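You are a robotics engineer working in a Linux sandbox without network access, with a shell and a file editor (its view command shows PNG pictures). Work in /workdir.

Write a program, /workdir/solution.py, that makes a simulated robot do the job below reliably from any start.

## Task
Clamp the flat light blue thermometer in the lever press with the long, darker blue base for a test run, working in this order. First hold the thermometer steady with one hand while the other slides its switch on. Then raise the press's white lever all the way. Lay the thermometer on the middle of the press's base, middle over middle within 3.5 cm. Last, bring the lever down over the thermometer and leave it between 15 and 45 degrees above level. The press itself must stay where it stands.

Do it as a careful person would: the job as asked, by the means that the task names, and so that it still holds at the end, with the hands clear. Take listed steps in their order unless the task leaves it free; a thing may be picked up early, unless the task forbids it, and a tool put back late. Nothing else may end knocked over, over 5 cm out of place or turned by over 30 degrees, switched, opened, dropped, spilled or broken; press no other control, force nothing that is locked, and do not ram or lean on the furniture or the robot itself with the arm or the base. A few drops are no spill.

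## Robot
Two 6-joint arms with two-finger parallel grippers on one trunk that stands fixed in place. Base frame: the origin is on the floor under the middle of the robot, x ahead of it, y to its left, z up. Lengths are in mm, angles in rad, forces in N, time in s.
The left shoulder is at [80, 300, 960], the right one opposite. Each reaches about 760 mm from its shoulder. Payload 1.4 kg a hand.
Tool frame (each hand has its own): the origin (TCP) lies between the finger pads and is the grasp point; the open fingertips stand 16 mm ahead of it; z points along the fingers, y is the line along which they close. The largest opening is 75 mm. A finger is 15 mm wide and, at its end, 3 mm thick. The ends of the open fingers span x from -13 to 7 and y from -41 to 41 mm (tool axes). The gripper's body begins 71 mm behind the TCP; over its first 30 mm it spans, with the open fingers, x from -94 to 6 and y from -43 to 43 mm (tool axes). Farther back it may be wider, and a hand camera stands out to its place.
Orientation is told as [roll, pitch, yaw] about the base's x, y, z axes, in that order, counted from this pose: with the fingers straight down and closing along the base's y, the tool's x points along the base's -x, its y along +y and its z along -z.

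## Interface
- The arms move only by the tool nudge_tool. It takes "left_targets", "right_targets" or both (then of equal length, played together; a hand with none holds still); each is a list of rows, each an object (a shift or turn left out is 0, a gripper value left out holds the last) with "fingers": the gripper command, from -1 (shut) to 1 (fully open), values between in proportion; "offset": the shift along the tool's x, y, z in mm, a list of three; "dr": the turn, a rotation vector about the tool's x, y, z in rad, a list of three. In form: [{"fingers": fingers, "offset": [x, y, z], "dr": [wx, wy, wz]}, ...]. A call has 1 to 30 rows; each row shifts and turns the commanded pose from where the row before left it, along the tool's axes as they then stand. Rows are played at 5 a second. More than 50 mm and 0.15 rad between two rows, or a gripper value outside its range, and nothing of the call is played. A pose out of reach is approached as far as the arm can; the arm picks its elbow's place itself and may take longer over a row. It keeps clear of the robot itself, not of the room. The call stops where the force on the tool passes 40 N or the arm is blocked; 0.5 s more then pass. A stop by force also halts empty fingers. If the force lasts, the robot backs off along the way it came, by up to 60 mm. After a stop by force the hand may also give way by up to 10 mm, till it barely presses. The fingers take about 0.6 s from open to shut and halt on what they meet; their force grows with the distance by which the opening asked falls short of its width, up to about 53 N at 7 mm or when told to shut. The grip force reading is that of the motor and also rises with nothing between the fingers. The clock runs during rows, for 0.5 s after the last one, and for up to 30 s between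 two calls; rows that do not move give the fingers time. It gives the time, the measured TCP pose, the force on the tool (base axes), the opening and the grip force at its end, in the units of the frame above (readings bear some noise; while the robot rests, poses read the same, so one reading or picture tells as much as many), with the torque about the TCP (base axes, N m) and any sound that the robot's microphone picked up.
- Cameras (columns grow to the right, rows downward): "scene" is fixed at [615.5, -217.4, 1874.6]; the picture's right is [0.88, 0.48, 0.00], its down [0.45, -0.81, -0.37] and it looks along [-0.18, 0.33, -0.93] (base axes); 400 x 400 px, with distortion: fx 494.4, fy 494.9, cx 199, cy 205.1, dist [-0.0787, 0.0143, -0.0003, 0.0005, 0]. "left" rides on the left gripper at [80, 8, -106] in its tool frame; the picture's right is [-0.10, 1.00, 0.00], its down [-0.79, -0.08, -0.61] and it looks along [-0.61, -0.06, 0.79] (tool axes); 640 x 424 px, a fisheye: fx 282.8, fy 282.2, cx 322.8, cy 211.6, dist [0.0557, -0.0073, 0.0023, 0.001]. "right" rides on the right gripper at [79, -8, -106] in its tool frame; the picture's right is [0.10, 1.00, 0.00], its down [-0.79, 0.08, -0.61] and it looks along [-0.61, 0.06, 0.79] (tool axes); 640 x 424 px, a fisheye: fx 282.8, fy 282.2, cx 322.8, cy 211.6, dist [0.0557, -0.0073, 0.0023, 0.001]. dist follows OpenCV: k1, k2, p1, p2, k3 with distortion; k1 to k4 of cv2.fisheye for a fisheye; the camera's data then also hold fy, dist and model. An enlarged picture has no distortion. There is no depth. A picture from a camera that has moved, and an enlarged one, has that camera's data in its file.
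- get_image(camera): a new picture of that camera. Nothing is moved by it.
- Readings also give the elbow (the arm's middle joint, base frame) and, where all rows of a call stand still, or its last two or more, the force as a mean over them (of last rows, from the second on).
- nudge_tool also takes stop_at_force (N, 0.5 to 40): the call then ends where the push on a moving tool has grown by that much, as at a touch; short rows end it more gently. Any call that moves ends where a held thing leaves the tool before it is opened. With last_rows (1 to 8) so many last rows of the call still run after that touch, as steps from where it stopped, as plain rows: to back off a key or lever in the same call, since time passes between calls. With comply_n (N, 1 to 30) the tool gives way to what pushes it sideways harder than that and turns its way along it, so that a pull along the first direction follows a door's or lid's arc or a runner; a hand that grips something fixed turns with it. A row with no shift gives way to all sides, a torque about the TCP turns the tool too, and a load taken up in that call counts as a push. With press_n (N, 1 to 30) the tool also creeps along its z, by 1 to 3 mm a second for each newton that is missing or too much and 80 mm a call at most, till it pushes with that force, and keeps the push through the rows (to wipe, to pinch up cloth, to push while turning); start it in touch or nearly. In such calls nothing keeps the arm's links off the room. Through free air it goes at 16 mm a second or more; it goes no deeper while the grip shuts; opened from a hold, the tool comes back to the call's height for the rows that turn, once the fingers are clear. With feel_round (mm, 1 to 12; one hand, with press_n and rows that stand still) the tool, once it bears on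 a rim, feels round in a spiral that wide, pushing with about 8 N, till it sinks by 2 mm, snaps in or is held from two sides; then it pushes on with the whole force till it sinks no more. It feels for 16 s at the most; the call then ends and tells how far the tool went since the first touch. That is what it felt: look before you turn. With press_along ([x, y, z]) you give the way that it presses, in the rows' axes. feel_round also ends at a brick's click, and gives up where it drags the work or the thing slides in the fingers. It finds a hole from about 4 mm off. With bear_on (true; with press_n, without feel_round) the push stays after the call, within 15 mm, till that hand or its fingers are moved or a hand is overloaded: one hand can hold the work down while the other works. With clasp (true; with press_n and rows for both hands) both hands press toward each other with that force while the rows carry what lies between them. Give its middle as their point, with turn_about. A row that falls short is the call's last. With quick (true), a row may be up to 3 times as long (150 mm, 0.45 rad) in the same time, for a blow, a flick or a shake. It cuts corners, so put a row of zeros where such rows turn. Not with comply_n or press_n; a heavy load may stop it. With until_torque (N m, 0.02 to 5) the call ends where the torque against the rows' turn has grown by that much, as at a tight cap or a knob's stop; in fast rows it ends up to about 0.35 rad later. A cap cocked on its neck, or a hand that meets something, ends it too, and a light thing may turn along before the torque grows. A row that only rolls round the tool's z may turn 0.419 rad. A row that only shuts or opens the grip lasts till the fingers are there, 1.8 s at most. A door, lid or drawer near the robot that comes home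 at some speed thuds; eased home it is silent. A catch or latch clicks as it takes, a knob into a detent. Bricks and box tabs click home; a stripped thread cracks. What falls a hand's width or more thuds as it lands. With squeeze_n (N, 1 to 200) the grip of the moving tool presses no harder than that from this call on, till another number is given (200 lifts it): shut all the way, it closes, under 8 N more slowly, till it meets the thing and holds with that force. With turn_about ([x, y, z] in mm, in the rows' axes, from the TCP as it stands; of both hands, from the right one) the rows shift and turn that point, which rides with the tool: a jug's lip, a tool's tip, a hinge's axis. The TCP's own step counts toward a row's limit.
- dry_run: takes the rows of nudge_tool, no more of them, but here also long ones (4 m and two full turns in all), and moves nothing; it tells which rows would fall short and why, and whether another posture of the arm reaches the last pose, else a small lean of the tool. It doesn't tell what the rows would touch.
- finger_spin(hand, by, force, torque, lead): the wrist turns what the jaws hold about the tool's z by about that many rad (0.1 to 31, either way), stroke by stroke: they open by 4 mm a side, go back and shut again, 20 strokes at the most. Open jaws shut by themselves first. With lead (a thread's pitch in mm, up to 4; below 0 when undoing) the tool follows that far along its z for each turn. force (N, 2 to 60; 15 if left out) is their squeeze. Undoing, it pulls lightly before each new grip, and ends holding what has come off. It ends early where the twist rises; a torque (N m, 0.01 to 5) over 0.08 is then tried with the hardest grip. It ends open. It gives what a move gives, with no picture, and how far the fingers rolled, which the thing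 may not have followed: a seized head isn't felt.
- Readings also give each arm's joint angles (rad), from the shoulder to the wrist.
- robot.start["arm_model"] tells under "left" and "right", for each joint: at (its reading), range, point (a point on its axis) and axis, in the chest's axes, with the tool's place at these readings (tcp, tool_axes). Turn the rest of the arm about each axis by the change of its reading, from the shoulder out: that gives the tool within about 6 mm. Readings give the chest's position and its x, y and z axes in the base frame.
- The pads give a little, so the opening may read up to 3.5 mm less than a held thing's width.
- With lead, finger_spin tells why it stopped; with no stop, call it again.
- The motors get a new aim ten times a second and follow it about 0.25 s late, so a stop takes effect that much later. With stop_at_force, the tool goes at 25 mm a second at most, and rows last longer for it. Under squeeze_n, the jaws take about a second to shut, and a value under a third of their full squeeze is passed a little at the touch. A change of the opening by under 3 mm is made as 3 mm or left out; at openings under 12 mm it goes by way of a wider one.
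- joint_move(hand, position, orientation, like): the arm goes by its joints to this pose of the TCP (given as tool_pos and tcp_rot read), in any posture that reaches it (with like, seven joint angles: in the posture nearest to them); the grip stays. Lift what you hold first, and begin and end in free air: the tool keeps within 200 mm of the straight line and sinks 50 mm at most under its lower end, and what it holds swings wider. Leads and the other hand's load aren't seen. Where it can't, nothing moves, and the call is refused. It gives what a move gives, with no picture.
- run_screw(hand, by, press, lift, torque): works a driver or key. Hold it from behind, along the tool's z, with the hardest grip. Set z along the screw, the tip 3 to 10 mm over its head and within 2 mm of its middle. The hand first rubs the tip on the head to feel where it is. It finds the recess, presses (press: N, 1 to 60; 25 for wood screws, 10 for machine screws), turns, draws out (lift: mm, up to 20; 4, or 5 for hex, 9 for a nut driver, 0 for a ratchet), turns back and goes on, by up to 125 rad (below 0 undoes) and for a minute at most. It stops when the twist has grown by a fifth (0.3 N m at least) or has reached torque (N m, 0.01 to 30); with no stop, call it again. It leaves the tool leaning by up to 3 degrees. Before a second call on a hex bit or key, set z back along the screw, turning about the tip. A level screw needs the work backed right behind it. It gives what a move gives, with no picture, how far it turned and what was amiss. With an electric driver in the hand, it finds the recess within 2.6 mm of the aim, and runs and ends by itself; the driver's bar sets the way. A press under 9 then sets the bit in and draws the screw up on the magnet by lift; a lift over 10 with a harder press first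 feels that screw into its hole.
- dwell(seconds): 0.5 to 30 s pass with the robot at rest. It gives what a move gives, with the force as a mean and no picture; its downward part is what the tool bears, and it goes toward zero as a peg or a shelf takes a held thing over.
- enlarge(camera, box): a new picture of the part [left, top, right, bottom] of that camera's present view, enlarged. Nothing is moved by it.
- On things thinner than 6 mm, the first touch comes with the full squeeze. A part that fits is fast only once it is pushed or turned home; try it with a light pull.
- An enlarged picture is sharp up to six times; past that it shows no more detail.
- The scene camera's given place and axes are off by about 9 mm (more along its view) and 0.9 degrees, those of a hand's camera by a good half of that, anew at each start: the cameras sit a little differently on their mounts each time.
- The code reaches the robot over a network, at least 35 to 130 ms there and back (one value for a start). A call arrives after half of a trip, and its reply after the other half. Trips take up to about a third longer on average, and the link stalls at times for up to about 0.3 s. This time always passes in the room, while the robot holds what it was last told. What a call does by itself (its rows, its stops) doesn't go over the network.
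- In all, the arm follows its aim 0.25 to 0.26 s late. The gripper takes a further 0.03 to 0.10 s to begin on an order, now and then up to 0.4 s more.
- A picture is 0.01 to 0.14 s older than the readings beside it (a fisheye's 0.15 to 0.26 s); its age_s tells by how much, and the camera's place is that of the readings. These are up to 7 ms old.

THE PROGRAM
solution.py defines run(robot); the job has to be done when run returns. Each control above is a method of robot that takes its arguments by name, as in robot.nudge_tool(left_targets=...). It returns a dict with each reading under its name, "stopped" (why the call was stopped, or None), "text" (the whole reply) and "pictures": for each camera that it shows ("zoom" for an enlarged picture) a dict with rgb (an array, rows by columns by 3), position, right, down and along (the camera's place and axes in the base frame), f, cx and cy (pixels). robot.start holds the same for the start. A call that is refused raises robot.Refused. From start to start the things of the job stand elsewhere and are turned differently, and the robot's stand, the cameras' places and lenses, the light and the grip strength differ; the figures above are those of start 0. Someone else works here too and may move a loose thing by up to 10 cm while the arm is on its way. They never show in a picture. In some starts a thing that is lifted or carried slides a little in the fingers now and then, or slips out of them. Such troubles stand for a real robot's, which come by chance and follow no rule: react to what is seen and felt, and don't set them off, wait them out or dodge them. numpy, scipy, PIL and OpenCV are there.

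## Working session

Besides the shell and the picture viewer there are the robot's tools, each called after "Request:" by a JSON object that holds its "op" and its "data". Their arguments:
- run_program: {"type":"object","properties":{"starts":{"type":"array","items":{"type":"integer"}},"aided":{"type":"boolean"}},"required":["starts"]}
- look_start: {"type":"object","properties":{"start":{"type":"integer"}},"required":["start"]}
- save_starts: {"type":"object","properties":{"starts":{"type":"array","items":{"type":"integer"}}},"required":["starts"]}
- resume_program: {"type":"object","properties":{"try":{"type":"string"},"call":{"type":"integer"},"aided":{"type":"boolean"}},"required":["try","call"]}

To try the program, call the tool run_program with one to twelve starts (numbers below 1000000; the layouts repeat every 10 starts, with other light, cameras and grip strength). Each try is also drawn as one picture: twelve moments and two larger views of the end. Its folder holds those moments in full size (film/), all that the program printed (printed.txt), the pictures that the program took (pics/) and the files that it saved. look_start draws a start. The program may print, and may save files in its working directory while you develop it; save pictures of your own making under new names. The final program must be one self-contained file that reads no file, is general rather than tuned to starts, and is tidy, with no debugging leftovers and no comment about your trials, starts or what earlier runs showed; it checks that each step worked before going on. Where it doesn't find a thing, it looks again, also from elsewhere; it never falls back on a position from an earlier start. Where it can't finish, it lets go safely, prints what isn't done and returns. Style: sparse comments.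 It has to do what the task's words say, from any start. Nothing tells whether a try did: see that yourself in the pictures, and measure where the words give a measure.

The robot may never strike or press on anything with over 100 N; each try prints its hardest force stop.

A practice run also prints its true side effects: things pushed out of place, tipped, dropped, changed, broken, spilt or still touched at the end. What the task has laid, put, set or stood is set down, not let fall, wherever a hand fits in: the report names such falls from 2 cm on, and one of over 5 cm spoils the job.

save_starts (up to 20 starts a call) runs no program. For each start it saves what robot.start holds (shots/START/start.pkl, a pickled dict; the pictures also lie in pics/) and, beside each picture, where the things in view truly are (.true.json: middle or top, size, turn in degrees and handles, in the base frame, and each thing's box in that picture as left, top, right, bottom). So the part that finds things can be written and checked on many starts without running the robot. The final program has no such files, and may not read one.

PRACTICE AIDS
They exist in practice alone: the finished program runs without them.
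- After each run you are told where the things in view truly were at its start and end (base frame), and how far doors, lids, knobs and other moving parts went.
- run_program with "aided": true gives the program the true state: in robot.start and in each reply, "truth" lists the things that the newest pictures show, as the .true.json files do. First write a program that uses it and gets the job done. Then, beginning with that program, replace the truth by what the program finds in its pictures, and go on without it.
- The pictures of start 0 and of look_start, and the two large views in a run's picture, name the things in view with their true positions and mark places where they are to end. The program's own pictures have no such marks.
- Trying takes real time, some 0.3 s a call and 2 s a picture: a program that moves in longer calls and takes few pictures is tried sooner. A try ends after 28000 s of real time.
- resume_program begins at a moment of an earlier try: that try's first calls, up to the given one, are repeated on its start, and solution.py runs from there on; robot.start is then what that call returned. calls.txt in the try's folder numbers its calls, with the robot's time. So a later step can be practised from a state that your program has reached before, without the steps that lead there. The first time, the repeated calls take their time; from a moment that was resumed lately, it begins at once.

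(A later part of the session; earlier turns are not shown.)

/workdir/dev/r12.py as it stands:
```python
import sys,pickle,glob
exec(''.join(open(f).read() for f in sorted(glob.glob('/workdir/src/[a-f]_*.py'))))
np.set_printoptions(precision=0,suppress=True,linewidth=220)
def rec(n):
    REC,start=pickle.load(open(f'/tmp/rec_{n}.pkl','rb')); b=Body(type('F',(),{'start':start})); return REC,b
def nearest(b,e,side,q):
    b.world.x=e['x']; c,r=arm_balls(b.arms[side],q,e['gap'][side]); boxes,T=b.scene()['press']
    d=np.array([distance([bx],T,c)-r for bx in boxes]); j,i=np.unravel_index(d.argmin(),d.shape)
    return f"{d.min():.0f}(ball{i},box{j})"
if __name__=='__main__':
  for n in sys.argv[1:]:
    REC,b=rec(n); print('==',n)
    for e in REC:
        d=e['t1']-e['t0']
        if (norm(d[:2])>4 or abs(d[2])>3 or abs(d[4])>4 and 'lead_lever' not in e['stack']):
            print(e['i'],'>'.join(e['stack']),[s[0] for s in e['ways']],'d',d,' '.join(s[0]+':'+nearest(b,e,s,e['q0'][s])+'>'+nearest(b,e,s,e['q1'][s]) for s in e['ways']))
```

```bash
cd /workdir; cat src/d_move.py src/e_lever.py src/f_thermo.py
```

```text
# ---------------------------------------------------------------- moving

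def rows_between(T):
    step = inv(T[:-1]) @ T[1:]
    return place(step), rotvec(step)


def resample(way, n):
    along = np.r_[0, np.cumsum(norm(np.diff(way, axis=0)) + 1e-9)]
    return vec(*(np.interp(np.linspace(0, along[-1], n + 1), along, column) for column in way.T))


class Body:
    """The robot and what it knows of its surroundings. Angles and poses are the true ones as far as known."""

    def __init__(self, robot):
        self.robot, self.state = robot, dict(robot.start)
        self.arms = {side: Arm(robot.start, side) for side in SIDES}
        self.world = World(self.arms, min(robot.start[side + '_tool_pos'][2] for side in SIDES))
        self.aim = {side: self.reading(side) for side in SIDES}
        self.rest, self.adrift = {}, set(SIDES)
        self.front, self.back, self.bare = 0, np.inf, None
        self.rng, self.setbacks = np.random.default_rng(0), 0

    def whim(self, shape):
        """Noise for the planners' costs, so that what has failed is not planned the same way again."""
        return min(self.setbacks, 3) * self.rng.random(shape)

    def reading(self, side):
        R = Rotation.from_euler('xyz', self.state[side + '_tcp_rot']).as_matrix() @ DOWN
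        return self.arms[side].solve(pose(R, self.state[side + '_tool_pos']))[0]

    def offset(self, side):
        return self.world.x[JOINTS[side]]

    def q(self, side):
        read = self.reading(side)
        lag, drag = self.aim[side] - read, self.arms[side].drag(read)
        return read + self.offset(side) - FLEX * (lag - np.clip(lag, -drag, drag))

    def tool(self, side):
        return self.arms[side].tool(self.q(side))

    def gap(self, side):
        return self.state[side + '_finger_gap']

    def balls(self, side):
        return arm_balls(self.arms[side], self.q(side), self.gap(side))

    def send(self, ways, pace=1.0, gaps=None, rest=0, **options):
        """Lead arms through lists of joint angles; False if the call fell short or was stopped."""
        ways = {side: np.vstack([self.aim[side], np.array(way) - self.offset(side)]) for side, way in ways.items()}
        for n in range(1, 400):
            steps = {side: rows_between(self.arms[side].tool(resample(way, n))) for side, way in ways.items()}
            if all(norm(p).max() < 40 * pace and norm(w).max() < 0.14 * pace for p, w in steps.values()):
                break
        rows = {}
        for side, (p, w) in steps.items():
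            rows[side] = [{'offset': a.tolist(), 'dr': b.tolist()} for a, b in zip(p, w)] + [{} for _ in range(rest)]
            if side in (gaps or {}):
                rows[side][0]['fingers'] = float(np.clip(gaps[side] / 37.5 - 1, -1, 1))
        for i in range(0, n + rest, 30):
            reply = self.robot.nudge_tool(**{side + '_targets': r[i:i + 30] for side, r in rows.items()}, **options)
            self.state.update(reply)
            short = re.search(r'row (\d+):.*short by', reply['text'])
            played = i + (int(short[1]) - 0.5 if short else 30)
            self.aim.update({side: resample(way, 2 * n)[int(2 * min(played, n))] for side, way in ways.items()})
            if reply['stopped']:
                self.aim = {side: self.reading(side) for side in SIDES}
            if short or reply['stopped']:
                self.adrift.update(SIDES if reply['stopped'] else ways)
                return False
        return True

    def restate(self, side):
        """After a halt the aim is known only roughly: set it anew to where the hand is."""
        if side in self.adrift:
            aim, (position, orientation) = self.reading(side), (self.state[side + key] for key in ('_tool_pos', '_tcp_rot'))
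            self.state.update(self.robot.joint_move(hand=side, position=list(position), orientation=list(orientation)))
            self.aim[side] = aim
            self.adrift.discard(side)

    def led(self, side):
        return self.aim[side] + self.offset(side)

    def fingers(self, side, gap, force=200):
        self.send({side: [self.led(side)]}, gaps={side: gap}, rest=5 if force < 200 else 3, squeeze_n=force)

    def follow(self, side, way, pace):
        last = way[-1] - (way[-2] if len(way) > 1 else self.q(side))
        return self.send({side: [*way[:-1], way[-1] + self.arms[side].drag(way[-1]) * np.clip(last / rad(1), -1, 1)]}, pace)

    def settle(self, side, T, within=1.5):
        """Work off what the joints' friction leaves short of T."""
        goal = self.arms[side].solve(T)[0]
        drag = self.arms[side].drag(goal)
        for _ in range(5):
            if norm(place(self.tool(side)) - place(T)) < within:
                return True
            miss, lag = goal - self.q(side), self.led(side) - self.q(side)
            lead = np.sign(miss) * np.clip(lag * np.sign(miss), 0.6 * drag, 3 * drag)
            self.send({side: [np.where(np.abs(miss) > rad(0.1), goal + lead, self.led(side))]})
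        return norm(place(self.tool(side)) - place(T)) < 3.5 * within

    def line(self, side, T, pace=0.4):
        arm, start = self.arms[side], self.tool(side)
        t = np.linspace(0, 1, 7)[1:, None]
        R = start[:3, :3] @ rot(t * rotvec(inv(start) @ T))
        points = place(start) + t * (place(T) - place(start))
        way = arm.solve(pose(R, points))[0]
        way = way[np.logical_and.accumulate((norm(place(arm.tool(way)) - points) < 3) & (arm.room(way) > 0))]
        return len(way) > 0 and self.follow(side, way, pace) and len(way) == len(points)

    def scene(self, lever=None, thermometer=None):
        """Boxes and poses of the two things, as they are or as they will be."""
        w = self.world
        return {'press': (parts('press', w.joint('press') if lever is None else lever), w.thing('press')),
                'thermometer': (parts('thermometer', w.switch), w.thing('thermometer') if thermometer is None else thermometer)}

    def room(self, side, q, gap, scene=None, touch=(), other=None):
        """Least distance of the arm to anything, less an allowance that grows away from the fingertips."""
        centres, radii = arm_balls(self.arms[side], q, gap)
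        height = centres[..., 2] - self.world.top
        clutter = np.maximum(height - 70, np.minimum(self.back - centres[..., 0], 430 - np.abs(centres[..., 1])))
        clutter[..., PADS] = np.inf
        if 'counter' in touch:
            height[..., PADS] = np.inf
        d = np.minimum(height, clutter)
        for kind, (boxes, T) in (self.scene() if scene is None else scene).items():
            near = distance(boxes, T, centres)
            if kind in touch:
                near[..., PADS] = np.inf
            d = np.minimum(d, near)
        least = (d - radii - ALLOWANCE).min(-1)
        return least if other is None else np.minimum(least, apart((centres, radii), other))

    def route(self, side, goal, gap):
        """A short way through free air, straight or by one or two via points."""
        arm, start, other = self.arms[side], self.q(side), self.balls(OTHER[side])

        def room(q):
            return np.where(arm.room(q) > 0.02, self.room(side, q, gap, other=other), -50)

        ends = np.minimum(room(np.array([start, goal])) - 1.5, 22)

        def around(q, n):
            T = arm.tool(q) @ shift(z=-self.rng.uniform(0, 90, n))
            via, ok = arm.solve(pose(p=self.rng.normal([-20, 0, 50], [35, 35, 45], (n, 3))) @ T)
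            return via[ok & (room(via) > 15)]

        ways = [np.array([start, goal])]
        first, second, middle = around(start, 40), around(goal, 40), around((start + goal) / 2, 40)
        ways += [np.array([start, via, goal]) for via in (*first, *second, *middle)]
        ways += [np.array([start, a, b, goal]) for a, b in zip(first, second)]
        ways += [np.array([start, a, self.rest.get(side, m), b, goal]) for a, m, b in zip(first, middle, second)]
        best = (-np.inf,)
        for way in sorted(ways, key=lambda w: norm(np.diff(w, axis=0)).sum()):
            q = resample(way, 30)
            gone = norm(place(arm.tool(q))[:, None] - place(arm.tool(q[[0, -1]])))
            free = room(q)
            spare = (free - np.minimum((ends + 0.3 * gone).min(1), 22)).min()
            if spare > 0:
                return way[1:]
            if free.min() > min(ends.min(), 0) - 5:
                best = max(best, (spare, way), key=lambda b: b[0])
        if len(best) == 1:
            raise Failed(f'no free way for the {side} hand')
        return best[1][1:]

    def travel(self, side, T, gap=75):
        goal = self.arms[side].solve(T)[0]
        if abs(gap - self.gap(side)) > 4:
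            self.fingers(side, gap)
        for _ in range(2):
            if self.follow(side, self.route(side, goal, gap), 0.8):
                return
        raise Failed(f'the {side} hand was held up on its way')

    def view(self, side, near=None, size=0):
        """A new picture with the robot's own parts masked; the scene camera's is enlarged around near."""
        if side != 'scene':
            view = View(self.robot.get_image(camera=side)['pictures'][side], side, self.arms[side], self.reading(side))
        elif near is None:
            view = View(self.robot.get_image(camera='scene')['pictures']['scene'])
        else:
            whole = View(self.robot.start['pictures']['scene'])
            local = carry(inv(self.world.camera(whole)), near[None])[0]
            half = max(34, size * whole.focal[0] / local[2])
            middle = np.clip(whole.pixels(local), half, np.array(whole.clear.shape[::-1]) - half)
            box = [int(v) for v in (*(middle - half), *(middle + half))]
            view = View(self.robot.enlarge(camera='scene', box=box)['pictures']['zoom'])
        for arm in SIDES:
            centres, radii = self.balls(arm)
            count = HAND if arm == side else len(radii)
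            view.hide(carry(inv(self.world.camera(view)), centres[:count]), radii[:count])
        return view


def coarse(arm, q, gap):
    centres, radii = arm_balls(arm, q, gap)
    return centres[..., COARSE, :], radii[COARSE] + 6


def apart(a, b):
    """Least distance between two arms' balls, less an allowance."""
    ca, cb = (np.float32(c - [500, 0, 1000]) for c in (a[0], b[0]))
    square = dot(ca, ca)[..., None] + dot(cb, cb)[..., None, :] - 2 * ca @ np.swapaxes(cb, -1, -2)
    return (np.sqrt(np.abs(square)) - np.float32(1.1 * (a[1][:, None] + b[1]) + 4)).min((-1, -2))


# ---------------------------------------------------------------- planning the lever

GRIP_RADIUS, LEVER_GAP, PRESS_WEIGHT, COUNTER_FRICTION, MOST_FORCE = 171, 46, 7, 0.2, 32
EFFORTS = np.arange(4, 31, 2.0)
# slant: how far the force on the lever may be turned from its arc toward the vertical; spots: where the base is held
Style = namedtuple('Style', 'sign slant spots')
STYLES = [Style(1, 0, [-82, -70, -56, -40]), Style(1, rad(25), [-70, -56, -40, -24]), Style(1, rad(40), [-70, -56]),
          Style(-1, rad(33), [-74, -58]), Style(-1, rad(22), [-58, -50]), Style(-1, rad(10), [31, 38])]
Stroke = namedtuple('Stroke', 'holder hold weight friction grip style end')


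def strain(arm, q, lead):
    """Above 1, leading the joints by this much is more than the arm allows."""
    T, pts, axes = arm.chain(q)
    swing = (lead[..., None] * axes).sum(-2)
    way = (lead[..., None] * np.cross(axes, place(T)[..., None, :] - pts)).sum(-2)
    within = (arm.room(q + lead) > 0.03) & ((q + lead)[..., 2] > 0.25)
    return np.where(within, np.maximum(norm(way) / 185, norm(swing) / rad(36)), 9)


def lever_load(angle, style):
    """Grip point, and the force there for each newton along the arc."""
    L = lever_frame(angle)
    slant = np.clip(np.minimum(angle, 1.6 * (LEVER_UP - angle)) if style.sign > 0 else angle, 0, style.slant)
    return place(L @ shift(-GRIP_RADIUS)), style.sign * (L[..., :3, 2] - np.tan(slant)[..., None] * L[..., :3, 0])


def answer(force, weight, friction):
    """The holding hand's force: down, and against the lever's level force as far as its friction allows."""
    return vec(-np.clip(0.8 * force[..., 0], -friction * weight, friction * weight), 0, -weight)


def stands(point, force, spot, brace):
    """Whether the press neither tips nor slides under the two hands' forces."""
    total = force + brace - PRESS_WEIGHT * EZ
    moment = np.cross(point, force) + np.cross(spot, brace)
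    load = -total[..., 2]
    push = np.hypot(total[..., 0], moment[..., 2] / 100)
    return (np.abs(moment[..., 0]) < 30 * load) & (np.abs(moment[..., 1]) < 88 * load) & (push < COUNTER_FRICTION * load)


def fingertip(T):
    """The lowest point of the shut fingers, in the tool frame."""
    slope = -T[..., 2, 0]
    return vec(-3 + 8 * np.clip(slope / 0.15, -1, 1), 3 * np.clip(-T[..., 2, 1] / 0.15, -1, 1), 16)


def holds(body, side, angles, style):
    """Ways to hold the base down: poses on the press, joint angles (at rest, bearing, bracing), weights, frictions, efforts allowed."""
    arm, press = body.arms[side], body.world.thing('press')
    x, y, towards, lean, spin = grid(style.spots, np.arange(-21, 22, 7), rad(np.arange(0, 360, 15)),
                                     rad([10, 18, 25, 32, 38, 48, 54, 60]), rad([-115, -90, -60, -30, 0, 30, 60, 90, 115]))
    spot, R = vec(x, y, BASE_TOP), leaning(towards, lean, spin)
    T = pose(p=spot) @ R @ pose(p=-fingertip(R))
    q, ok = arm.solve(press @ T)
    keep = ok & (q[:, 2] > 0.5) & arm.solve(press @ T @ shift(z=-40))[1]
    T, q, spot, towards, lean, spin = (v[keep] for v in (T, q, spot, towards, lean, spin))
    friction = np.where(lean < rad(40), 0.55, 0.15)  # leaning further, the fingers touch with their smooth sides
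    down, across = (arm.wind_up(q, f, carry(press, spot)) for f in (-EZ, -style.sign * press[:3, 0]))
    weight = np.zeros(len(q))
    for newtons in range(8, 33, 2):
        worst = np.maximum(strain(arm, q, newtons * down), strain(arm, q, newtons * (down + friction[:, None] * across)))
        weight[(worst < 0.94) & (newtons * np.hypot(1, friction) < MOST_FORCE + 1)] = newtons
    effort, free = np.zeros((len(q), len(angles))), np.zeros(len(q), bool)
    hovering = arm.solve(shift(z=2) @ press @ T)[0]
    for k in np.argsort(angles):
        point, force = lever_load(angles[k], style)
        force = EFFORTS[:, None] * force
        able = stands(point, force, spot[:, None], answer(force, weight[:, None], friction[:, None]))
        i = np.flatnonzero(~free & able.any(1))
        free[i] = body.room(side, hovering[i], 0, body.scene(angles[k])) > 0
        effort[:, k] = (able * EFFORTS).max(1) * free
    rank = effort.sum(1) / np.maximum((effort > 0).sum(1), 1) + 0.1 * weight - 0.5 * np.abs(q[:, 4]) + body.whim(len(q))
    order = np.argsort(-rank)
    order = order[effort[order].max(1) > 0]
    kinds = vec(spot[:, 0], np.round(towards / rad(30)), np.round(spin / rad(60)), friction, np.minimum((effort == 0).sum(1), 2))
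    best = order[np.sort(np.unique(kinds[order], axis=0, return_index=True)[1])][:350]
    T, q, weight, friction, effort, down, across = (v[best] for v in (T, q, weight, friction, effort, down, across))
    leads = weight[:, None, None] * np.stack([down, down + friction[:, None] * across], 1)
    return T, q[:, None] + (1 + FLEX) * np.pad(leads, ((0, 0), (1, 0), (0, 0))), weight, friction, effort


def lever_grips(body, side, angles, style, needed):
    """Grips on the lever; at each angle their joint angles (at rest, pulling), effort allowed and awkwardness."""
    arm, press = body.arms[side], body.world.thing('press')
    roll, pitch, flip = grid(rad(np.arange(-180, 180, 15)), rad(np.arange(-60, 91, 15)), [0, np.pi])
    G = shift(-GRIP_RADIUS) @ turn(x=roll) @ turn(y=-pitch) @ pose(DOWN) @ turn(z=flip) @ shift(5, 0, -1)
    T = press @ lever_frame(angles) @ G[:, None]
    q, ok = arm.solve(T)
    back, back_ok = arm.solve(T @ shift(z=-35))
    ok &= back_ok & (q[..., 2] > 0.5)
    for k, angle in enumerate(angles):
        i, scene = np.flatnonzero(ok[:, k]), body.scene(angle)
        ok[i, k] = np.minimum(body.room(side, q[i, k], LEVER_GAP, scene), body.room(side, back[i, k], LEVER_GAP, scene)) > 1
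    G, q, roll, ok = (v[ok.any(1)] for v in (G, q, roll, ok))
    point, force = lever_load(angles, style)
    lead = arm.wind_up(q, force @ press[:3, :3].T, carry(press, point))
    rate = (arm.solve(press @ lever_frame(angles + 0.01 * style.sign) @ G[:, None])[0] - q) / 0.01
    drag = arm.drag(q, 14 * lead) * np.sign(rate)
    loss = dot(drag * STIFFNESS, rate) * 1000 / GRIP_RADIUS
    effort = np.max([newtons * (strain(arm, q, newtons * lead + 2 * drag) < 1) for newtons in EFFORTS], 0)
    effort = np.minimum(effort, MOST_FORCE / norm(force))
    twist = np.where(np.abs(np.cos(roll)) < 0.1, 1, 2.5 * np.sin(roll) ** 2)  # a grip across the corners rolls the press
    awkward = 0.12 * loss + 6 * np.maximum(np.abs(q[..., 4]) - 1, 0) + (twist + 2 * body.whim(len(G)))[:, None]
    pulling = q + drag + (1 + FLEX) * np.minimum(effort, needed)[..., None] * lead
    return G, q, pulling, (effort - 0.15 * loss) * ok, awkward


def plan_stroke(body, start, end, needed):
    """The first of up to three strokes that take the lever from start to end with the most force in hand."""
    angles = np.linspace(start, end, max(2, int(np.ceil(abs(end - start) / rad(10.5))) + 1))
    options = {}
    for holder, style in [(side, style) for side in SIDES for style in STYLES if style.sign * (end - start) > 0]:
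        lifter = OTHER[holder]
        G, ql, pulling, lifted, awkward = lever_grips(body, lifter, angles, style, needed)
        g, k = np.nonzero(lifted > 0)
        if not len(g):
            continue
        lifting = arm_balls(body.arms[lifter], ql[g, k], LEVER_GAP)
        aims = [coarse(body.arms[lifter], q[g, k], 20) for q in (ql, pulling)]
        jumps = np.abs(np.diff(ql, axis=1)).max(-1) > rad(45)
        for H, qh, weight, friction, held in zip(*holds(body, holder, angles, style)):
            space = np.full(lifted.shape, -1.0)
            # The robot also keeps the arms' aims apart, and these lie far beyond the hands.
            space[g, k] = np.min([apart(lifting, arm_balls(body.arms[holder], qh[0], 0))]
                                 + [apart(aim, coarse(body.arms[holder], q, 0)) for aim, q in zip(aims, qh[1:])], 0)
            power = np.minimum(lifted, 1.15 * held)
            value = np.minimum(power, needed) + np.minimum(power, 0.75 * needed) + 0.25 * np.minimum(held, needed + 5)
            value += 0.1 * lifted + 0.15 * np.minimum(space, 20) - awkward
            value[(space < 0) | (power <= 0)] = -np.inf
            for i in range(len(angles)):
                for j in range(i + 1, len(angles)):
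                    least = np.where(jumps[:, i:j].any(1), -np.inf, value[:, i:j + 1].min(1))
                    if least.max() > options.get((i, j), (-np.inf,))[0]:
                        options[i, j] = least.max(), Stroke(holder, H, weight, friction, G[least.argmax()], style, angles[j]), (lifted[least.argmax(), i:j + 1].min(), held[i:j + 1].min()), awkward[least.argmax(), i:j + 1].max(), space[least.argmax(), i:j + 1].min()
    last = len(angles) - 1
    cuts = [(0, last)] + [(0, i, last) for i in range(1, last)]
    cuts += [(0, i, j, last) for i in range(1, last) for j in range(i + 1, last)]

    def worth(cut):
        values = [options.get(part, (-30,))[0] for part in zip(cut, cut[1:])]
        return min(values) + 0.2 * np.mean(values) - 2 * len(values) - 100 * (cut[:2] not in options)

    cut = max(cuts, key=worth)
    if cut[:2] not in options:
        raise Failed('the lever is out of reach for two hands')
    plan_stroke.info = ' '.join(f'[{deg(angles[j]):.0f}{o[1].holder[0]} l{o[2][0]:.0f} h{o[2][1]:.0f} a{o[3]:.1f} s{o[4]:.0f} W{o[1].weight:.0f}{"+" if o[1].friction > .3 else "-"} sl{deg(o[1].style.slant):.0f}]' if o else '[none]' for i, j in zip(cut, cut[1:]) for o in [options.get((i, j))])
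    return options[cut[:2]][1]


# ---------------------------------------------------------------- planning the thermometer

BODY_GAP, PINCH_GAP, CARRY_HEIGHT, HOVER, LEG_COST = 60, 56, 14, 30, 2.0


def grasps(along=(-30, 0, 16, 33)):
    """Grips across the thermometer's width, in its own frame, and their costs."""
    x, roll, pitch, flip = grid(along, rad([-10, 0, 10]), rad(np.arange(-45, 46, 15)), [0, np.pi])
    F = turn(x=roll) @ turn(y=pitch) @ pose(DOWN) @ turn(z=flip) @ shift(4, 0, -9)
    balls = hand_balls(BODY_GAP)[PADS]
    lowest = (carry(F, balls[:, :3])[..., 2] - balls[:, 3]).min(-1)
    return shift(x, 0, np.where(roll, -0.5, 2) - lowest) @ F, 0.8 * pitch ** 2 + np.abs(x) / 70 + 5 * np.abs(roll)


def pinches():
    """Rolled grips with one finger low at the body's side and the other's tip behind the switch."""
    pitch, flip = grid(rad(np.arange(-50, 51, 5)), [0, np.pi])
    F = turn(x=rad(25)) @ turn(y=pitch) @ pose(DOWN) @ turn(z=flip)
    corners = carry(F, vec([6, -11], np.cos(flip)[:, None] * PINCH_GAP / 2, 16))
    low, middle = corners[np.arange(len(F)), corners[..., 2].argmin(1)], corners.mean(1)
    x = middle[:, 0] + 0.6 * np.minimum(np.abs(pitch) / rad(30), 1) * (low[:, 0] - middle[:, 0])
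    return shift(-35 - x, 19.5 - low[:, 1], 26.5 - low[:, 2]) @ F, 1.5 * pitch ** 2


def reach(body, side, X, grips, gap, margin=0):
    """Joint angles and cost of each grip with the thermometer at each of the poses X."""
    arm, T = body.arms[side], X[:, None] @ grips[0]
    q, ok = arm.solve(T)
    ok &= arm.solve(shift(z=HOVER + 6) @ T)[1] & (q[..., 2] > 0.25)
    room = body.room(side, q[ok], gap, {'press': body.scene()['press']}, touch=['counter'])
    awkward = 2 * np.maximum(0.7 - q[ok, 2], 0) + 4 * np.maximum(0.35 - arm.room(q[ok]), 0) + 0.3 * q[ok, 4] ** 2
    cost = np.full(ok.shape, np.inf)
    cost[ok] = np.where(room > margin, awkward + np.maximum(1 - room / 20, 0), np.inf)
    return q, cost + grips[1] + 0.5 * body.whim(len(grips[1]))


def switch_options(body, X):
    """For each pose the cost of working the switch there, with the holding hand and the two grips."""
    hold, pinch = grasps([33]), pinches()
    hands = [(carry(G, hand_balls(gap)[:, :3]) + [500, 0, 1000], hand_balls(gap)[:, 3])
             for G, gap in ((hold[0][:, None], 44), (pinch[0][None], PINCH_GAP))]
    space = apart(*hands)
    pair = np.where(space > 0, np.maximum(1 - space / 15, 0), np.inf)
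    best = [(np.inf,)] * len(X)
    for holder in SIDES:
        qh, ch = reach(body, holder, X, hold, BODY_GAP)
        qp, cp = reach(body, OTHER[holder], X, pinch, PINCH_GAP)
        total = ch[:, :, None] + cp[:, None] + pair
        for i in np.flatnonzero(np.isfinite(total).any((1, 2))):
            h, p = np.unravel_index(total[i].argmin(), pair.shape)
            arms = arm_balls(body.arms[holder], qh[i, h], 44), arm_balls(body.arms[OTHER[holder]], qp[i, p], PINCH_GAP)
            if total[i, h, p] < best[i][0] and apart(*arms) > 0:
                best[i] = (total[i, h, p], holder, hold[0][h], pinch[0][p])
    return best


def work_spots(body):
    """Free places on the counter for the thermometer, and their costs."""
    x, y, a = grid(np.arange(body.front + 15, body.back, 22), np.arange(-330, 331, 33), rad(np.arange(0, 360, 20)))
    X = shift(x, y, body.world.top) @ turn(z=a)
    points = carry(X, FOOTPRINT)
    cells = [np.clip((points[..., k] - MAP[k].min()) // 5, 0, MAP[k].shape[k] - 1).astype(int) for k in (0, 1)]
    free = 5 * cv2.distanceTransform(np.uint8(body.bare), cv2.DIST_L2, 5)[cells[0], cells[1]].min(1) - 11
    gap = distance(*body.scene(0)['press'], points).min(1) - 11
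    ok = (points[..., 0].min(1) > body.front - 15) & (points[..., 0].max(1) < body.back) & (gap > 30)
    cost = 2.5 * np.maximum(1 - gap / 110, 0) + 10 * np.maximum(1 - free / 25, 0) + np.maximum(body.front + 50 - x, 0) / 100
    return X[ok], cost[ok]


def beds(body):
    """Places on the middle of the press's base: flat across it if may be, else resting on its ring."""
    a = rad(np.arange(0, 360, 10))
    across = np.abs(np.sin(a))
    flat = across > 0.85
    x, z = np.where(flat, 35 - 49 / np.maximum(across, 0.85), -10), np.where(flat, 0, 4)
    return body.world.thing('press') @ shift(x, 0, BASE_TOP + z) @ turn(z=a), np.where(flat, 6 * (1 - across), 7)


def carry_way(body, side, G, start, goal):
    """Joint angles that carry the thermometer low and level from start to goal, or None."""
    arm, press, rng = body.arms[side], body.scene()['press'], body.rng
    first, last = (np.r_[place(T)[:2], 80 * heading(T)] for T in (start, goal))
    ends = np.tile([first, last], (300, 1, 1))
    ends[:, 1, 2] = first[2] + 80 * wrap((last - first)[2] / 80)
    ends[3::4, 1, 2] -= 160 * np.pi * np.sign(ends[0, 1, 2] - first[2])
    ways = np.array([[1, 0], [0.8, 0.2], [0.2, 0.8], [0, 1]]) @ ends
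    ways[:, 1:3] += np.linspace(0, 1, 300)[:, None, None] * (rng.normal(0, 80, (300, 1, 3)) + rng.normal(0, 45, (300, 2, 3)))
    x, y, a = np.array([resample(way, 24) for way in ways]).transpose(2, 0, 1)
    X = shift(x, y, max(start[2, 3], goal[2, 3]) + CARRY_HEIGHT) @ turn(z=a / 80)
    q, ok = arm.solve(X @ G)
    ok = ok.all(1) & (np.abs(np.diff(q, axis=1)).max((1, 2)) < 0.6) & (x.min(1) > min(body.front, first[0]) - 10)
    X, q, points = X[ok], q[ok], carry(X[ok], FOOTPRINT)
    room = np.minimum(body.room(side, q, 44, {'press': press}) + 2, distance(*press, points).min(-1) - 13)
    room = np.minimum(room, np.maximum(body.back, points[:, :1, :, 0].max(-1)) + 5 - points[..., 0].max(-1))
    cost = norm(np.diff(ways[ok], axis=1)).sum(1) - 15 * np.minimum(room, 15).mean(1)
    free = np.flatnonzero(room.min(1) > 0)
    return q[free[cost[free].argmin()]] if len(free) else None


def plan_leg(body, goals, goal_cost, stay=np.inf):
    """Hand, grip and place of the first of up to three moves to the cheapest goal; None if staying is cheaper."""
    spots, spot_cost = work_spots(body)
    start, grips = body.world.thing('thermometer'), grasps()
    X, end = np.concatenate([goals, spots]), np.r_[goal_cost, np.full(len(spots), np.inf)]
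    options = {side: reach(body, side, np.concatenate([start[None], X]), grips, BODY_GAP) for side in SIDES}
    cost = np.hstack([options[side][1] for side in SIDES])
    q = np.hstack([options[side][0] for side in SIDES])
    value = end
    for _ in range(2):
        onward = (cost[1:] + (cost[1:] + value[:, None]).min(0)).min(1) + LEG_COST
        value = np.minimum(end, onward + np.r_[np.full(len(goals), np.inf), 0.5 * spot_cost])
    total = cost[0] + cost[1:] + value[:, None] + LEG_COST + 0.15 * norm(q[1:] - q[0])
    total[norm(q[1:] - q[0]) < 0.15] += 3
    for _ in range(40):
        i, j = np.unravel_index(total.argmin(), total.shape)
        if total[i, j] >= stay:
            break
        side, G = SIDES[j // len(grips[0])], grips[0][j % len(grips[0])]
        if carry_way(body, side, G, start, X[i]) is not None:
            plan_leg.info = total[i, j], cost[0, j], cost[1 + i, j], value[i], i < len(goals)
            return side, G, X[i]
        total[i, j] = np.inf
        total[i] += 0.3
        total[:, j] += 0.3
    if np.isinf(stay):
        raise Failed('the thermometer is out of reach')
    return None


def plan_switch(body):
    """A move that brings the thermometer to a better place, or else None, and the grips for switching it here."""
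    here, = switch_options(body, body.world.thing('thermometer')[None])
    spots, cost = work_spots(body)
    cost = cost + [option[0] for option in switch_options(body, spots)]
    best = np.argsort(cost)[:150]
    return plan_leg(body, spots[best], cost[best], here[0]), here[1:]
```

```bash
cd /workdir; cat dev/hook.py dev/mk.sh dev/r11.py dev/ov.py; ls dev; ls runs/027_start221 runs/027_start221/pics | head -80
```

```text
# ---- dev hooks
import pickle, time, traceback
np.set_printoptions(precision=1, suppress=True, linewidth=220)
OUT = []; LOGS = []; TRUTH = {}
def say(*a):
    if a[0] is not None: OUT.append(' '.join(str(round(float(x), 2)) if isinstance(x, (float, np.floating)) else str(x) for x in a))
class Spy:
    def __init__(s, r): s.r = r; s.start = r.start; s.Refused = r.Refused; s.note('start', {}, r.start); s.n = 0; s.t = 0
    def note(s, k, kw, rep):
        LOGS.append((k, kw, rep))
        for t in rep.get('truth') or []: TRUTH[t['name']] = t
    def __getattr__(s, k):
        def f(**kw):
            rep = getattr(s.r, k)(**kw); s.note(k, kw, rep); s.n += 1; s.t = rep.get('t', s.t)
            if rep.get('stopped') or 'short by' in rep['text']: say('  !!', s.n, [l for l in rep['text'].split('\n') if 'short by' in l or 'stopped' in l])
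            for l in rep['text'].split('\n'):
                if 'sound' in l or 'heard' in l: say('  sound', s.n, l)
            return rep
        return f
def truth(job=None, side=None):
    g = lambda n, k: TRUTH.get(n, {}).get(k)
    if not TRUTH: return ''
    t, p = 'bath thermometer', 'pill crusher'; I = lambda v: v if v is None else ' '.join(str(int(x)) for x in np.atleast_1d(v))
    return f"|T th {I(g(t,'centre'))} y{I(g(t,'yaw'))} t{g(t,'tilt')} sw{g(t+' switch','now')} pr {I(g(p,'centre'))} y{I(g(p,'yaw'))} t{g(p,'tilt')} L{g(p+' lever','now')}"
def show(G): return f'({G[0,3]:.0f},{G[1,3]:.0f},{G[2,3]:.0f} p{deg(np.arctan2(-G[0,2],-G[2,2])):.0f} r{deg(np.arcsin(G[1,2])):.0f}{"+" if G[0,0]>0 else "-"})'
def rel(job, side, G): return ''
STEPS = []
def step(job, lifter, effort, most, angle, astray, drift, press, G):
    R = deg(rotvec(inv(lever_frame(angle)) @ inv(press) @ job.tool(lifter) @ inv(G)))
    STEPS.append([effort, most, deg(angle), astray[0], astray[1], *drift, *R, norm(np.array(job.state[lifter + '_ft_force'])), norm(np.array(job.state[OTHER[lifter] + '_ft_force']))])
    STEPS[-1] += [TRUTH.get('pill crusher', {}).get('tilt', 0), TRUTH.get('pill crusher lever', {}).get('now', 0) - deg(angle)]
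    LOGS.append(('see', ('step', STEPS[-1]), {}))
def flush():
    if not STEPS: return None
    S = np.array(STEPS); STEPS.clear(); big = S[np.abs(S).argmax(0), np.arange(S.shape[1])]
    k = np.unique(np.linspace(0, len(S) - 1, 9).astype(int))
    return f"  n{len(S)} " + ' '.join(f'{a:.0f}:{e:.0f}' for e, a in S[k][:, [0, 2]]) + f' most {S[:,1].min():.0f} astray {big[3:5]} drift {big[5:8]} rot {big[8:11]} ft {big[11:13].round()} tilt {big[13]:.0f} dL {big[14]:.0f}'
_adopt = World.adopt; _fit = World.fit; _fits = []
def fit(s, *a):
    r = _fit(s, *a); _fits.append((round(float(r[0]), 2), int(r[1]))); return r
def adopt(s, view, kind, guesses, *a):
    _fits.clear(); x0 = s.x.copy(); ok = _adopt(s, view, kind, guesses, *a); d = ''
    if kind != 'fingers':
        D = inv(s.relative(view, kind, x0)) @ s.relative(view, kind, s.x)
        d = f'moved {place(D)} {deg(rotvec(D))} at {place(s.thing(kind))} {deg(heading(s.thing(kind))):.1f} j{deg(s.x[LEVER]):.1f}'
    say('  see', sum(e[0] != 'see' for e in LOGS) - 1, view.side, kind[:5], bool(ok), max(_fits, key=lambda f: f[0] * f[1]), d); LOGS.append(('see', (view.side, kind, ok, s.relative(view, kind, s.x), s.joint(kind)), {})); return ok
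World.fit = fit; World.adopt = adopt
_run = run
def run(robot):
    t0 = time.time()
    try: _run(Spy(robot))
    except BaseException: say(traceback.format_exc()); raise
    finally:
        say('real', time.time() - t0, 'cpu', time.process_time())
        open('out.txt', 'w').write('\n'.join(OUT) + '\n'); pickle.dump(LOGS, open('log.pkl', 'wb'))
cd /workdir; cat src/[a-g]_*.py dev/hook.py > solution.py; python -m py_compile solution.py
"""calls in which the press truly moved:  r11.py RUN"""
import sys,pickle,glob,traceback
sys.path.insert(0,'/workdir/dev')
from rep import *
n=sys.argv[1]; g,r=load(n); Job=g['Job']; snd=Job.send; REC=[]
def tr(): 
    t=r.truth.get('pill crusher'); return np.r_[t['centre'][:2],t['yaw'],t['tilt'],r.truth['pill crusher lever']['now']]
def send(s,ways,*a,**k):
    t0=tr(); q0={sd:s.q(sd) for sd in g['SIDES']}; i0=r.i; ok=snd(s,ways,*a,**k); t1=tr()
    REC.append(dict(i=r.i,i0=i0,stack=[f.name for f in traceback.extract_stack()[:-1] if f.filename=='<string>'][2:],ways={sd:np.array(w) for sd,w in ways.items()},q0=q0,q1={sd:s.q(sd) for sd in g['SIDES']},led={sd:s.led(sd) for sd in g['SIDES']},gap={sd:s.gap(sd) for sd in g['SIDES']},t0=t0,t1=t1,x=s.world.x.copy(),ok=ok,ft={sd:s.state[sd+'_ft_force'] for sd in g['SIDES']}))
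    return ok
Job.send=send
src=open(glob.glob('/workdir/runs/'+n)[0]+'/solution.py').read()
play(g,r); pickle.dump((REC,r.start),open(f'/tmp/rec_{n}.pkl','wb'))
"""overlay of the ball model on a run's pictures: ov.py RUN call,call.. (pictures taken at these program calls)"""
import sys; sys.path.insert(0,'/workdir/dev')
from r12 import *
n=sys.argv[1]; REC,b=rec(n); L=[e for e in pickle.load(open(f'/workdir/runs/{n}/log.pkl','rb')) if e[0]!='see']
ims=[]
for i in map(int,sys.argv[2].split(',')):
    e=[e for e in REC if e['i']<=i][-1]; b.world.x=e['x']; (name,pic),=[(k,p) for k,p in L[i][2]['pictures'].items()][:1]
    v=View(pic,name,b.arms[name],e['q1'][name]-b.world.x[JOINTS[name]]) if name in SIDES else View(pic)
    k=800/pic['rgb'].shape[1]; im=cv2.resize((255*(np.asarray(pic['rgb'])[...,::-1]/255.)**.6).astype('u1'),None,fx=k,fy=k,interpolation=cv2.INTER_CUBIC)
    for s in SIDES:
        if s==name: continue
        c,r=arm_balls(b.arms[s],e['q1'][s],e['gap'][s]); c=carry(inv(b.world.camera(v)),c)
        for j,(cc,rr) in enumerate(zip(c,r)):
            if j<38 or cc[2]<10: continue
            u=unit(np.cross(cc,[0,1,0.01])); w=unit(np.cross(cc,u)); a=np.linspace(0,6.3,30)[:,None]
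            cv2.polylines(im,[(k*v.pixels(cc+rr*(np.cos(a)*u+np.sin(a)*w))).astype('i4')],True,(0,255,255) if j>51 else (0,255,0),1)
    ims.append(im[:560])
H=max(i.shape[0] for i in ims); ims=[np.pad(i,((0,H-i.shape[0]),(0,0),(0,0))) for i in ims]
if len(ims)%2: ims.append(0*ims[0])
cv2.imwrite('/tmp/a.png',np.vstack([np.hstack(ims[i:i+2]) for i in range(0,len(ims),2)]))
an1.py
cal.py
e1.py
e2.py
e3.py
e4.py
e4b.py
e5.py
e6.py
fake.py
fitdims.py
flex.py
flex2.py
flex3.py
ft.py
ft2.py
ft3.py
hook.py
lib0.py
mk.sh
mos.py
obs.pkl
off.py
off2.py
off3.py
off4.py
off5.py
ov.py
plot.py
r1.py
r10.py
r11.py
r12.py
r13.py
r14.py
r15.py
r16.py
r17.py
r18.py
r2.py
r3.py
r4.py
r5.py
r6.py
r7.py
r8.py
r9.py
ref.py
rep.py
st.py
sub.py
sum.py
tb.py
tv.py
vis.py
x1.py
x2.py
x3.py
x4.py
x5.py
runs/027_start221:
calls.txt
film
film.png
log.pkl
out.txt
pics
printed.txt
solution.py

runs/027_start221/pics:
000_left.json
000_left.png
000_right.json
000_right.png
000_scene.json
000_scene.png
004_scene.json
004_scene.png
005_zoom.json
005_zoom.png
006_scene.json
006_scene.png
007_zoom.json
007_zoom.png
008_scene.json
008_scene.png
010_left.json
010_left.png
014_right.json
014_right.png
017_zoom.json
017_zoom.png
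021_right.json
021_right.png
023_right.json
023_right.png
029_right.json
029_right.png
033_right.json
033_right.png
039_right.json
039_right.png
043_right.json
043_right.png
046_right.json
046_right.png
050_right.json
050_right.png
056_left.json
056_left.png
058_left.json
058_left.png
063_left.json
063_left.png
076_zoom.json
076_zoom.png
080_right.json
080_right.png
082_right.json
082_right.png
086_zoom.json
086_zoom.png
087_zoom.json
087_zoom.png
090_right.json
090_right.png
092_right.json
092_right.png
103_zoom.json
103_zoom.png
104_zoom.json
104_zoom.png
107_right.json
107_right.png
109_right.json
109_right.png
112_zoom.json
112_zoom.png
113_zoom.json
```

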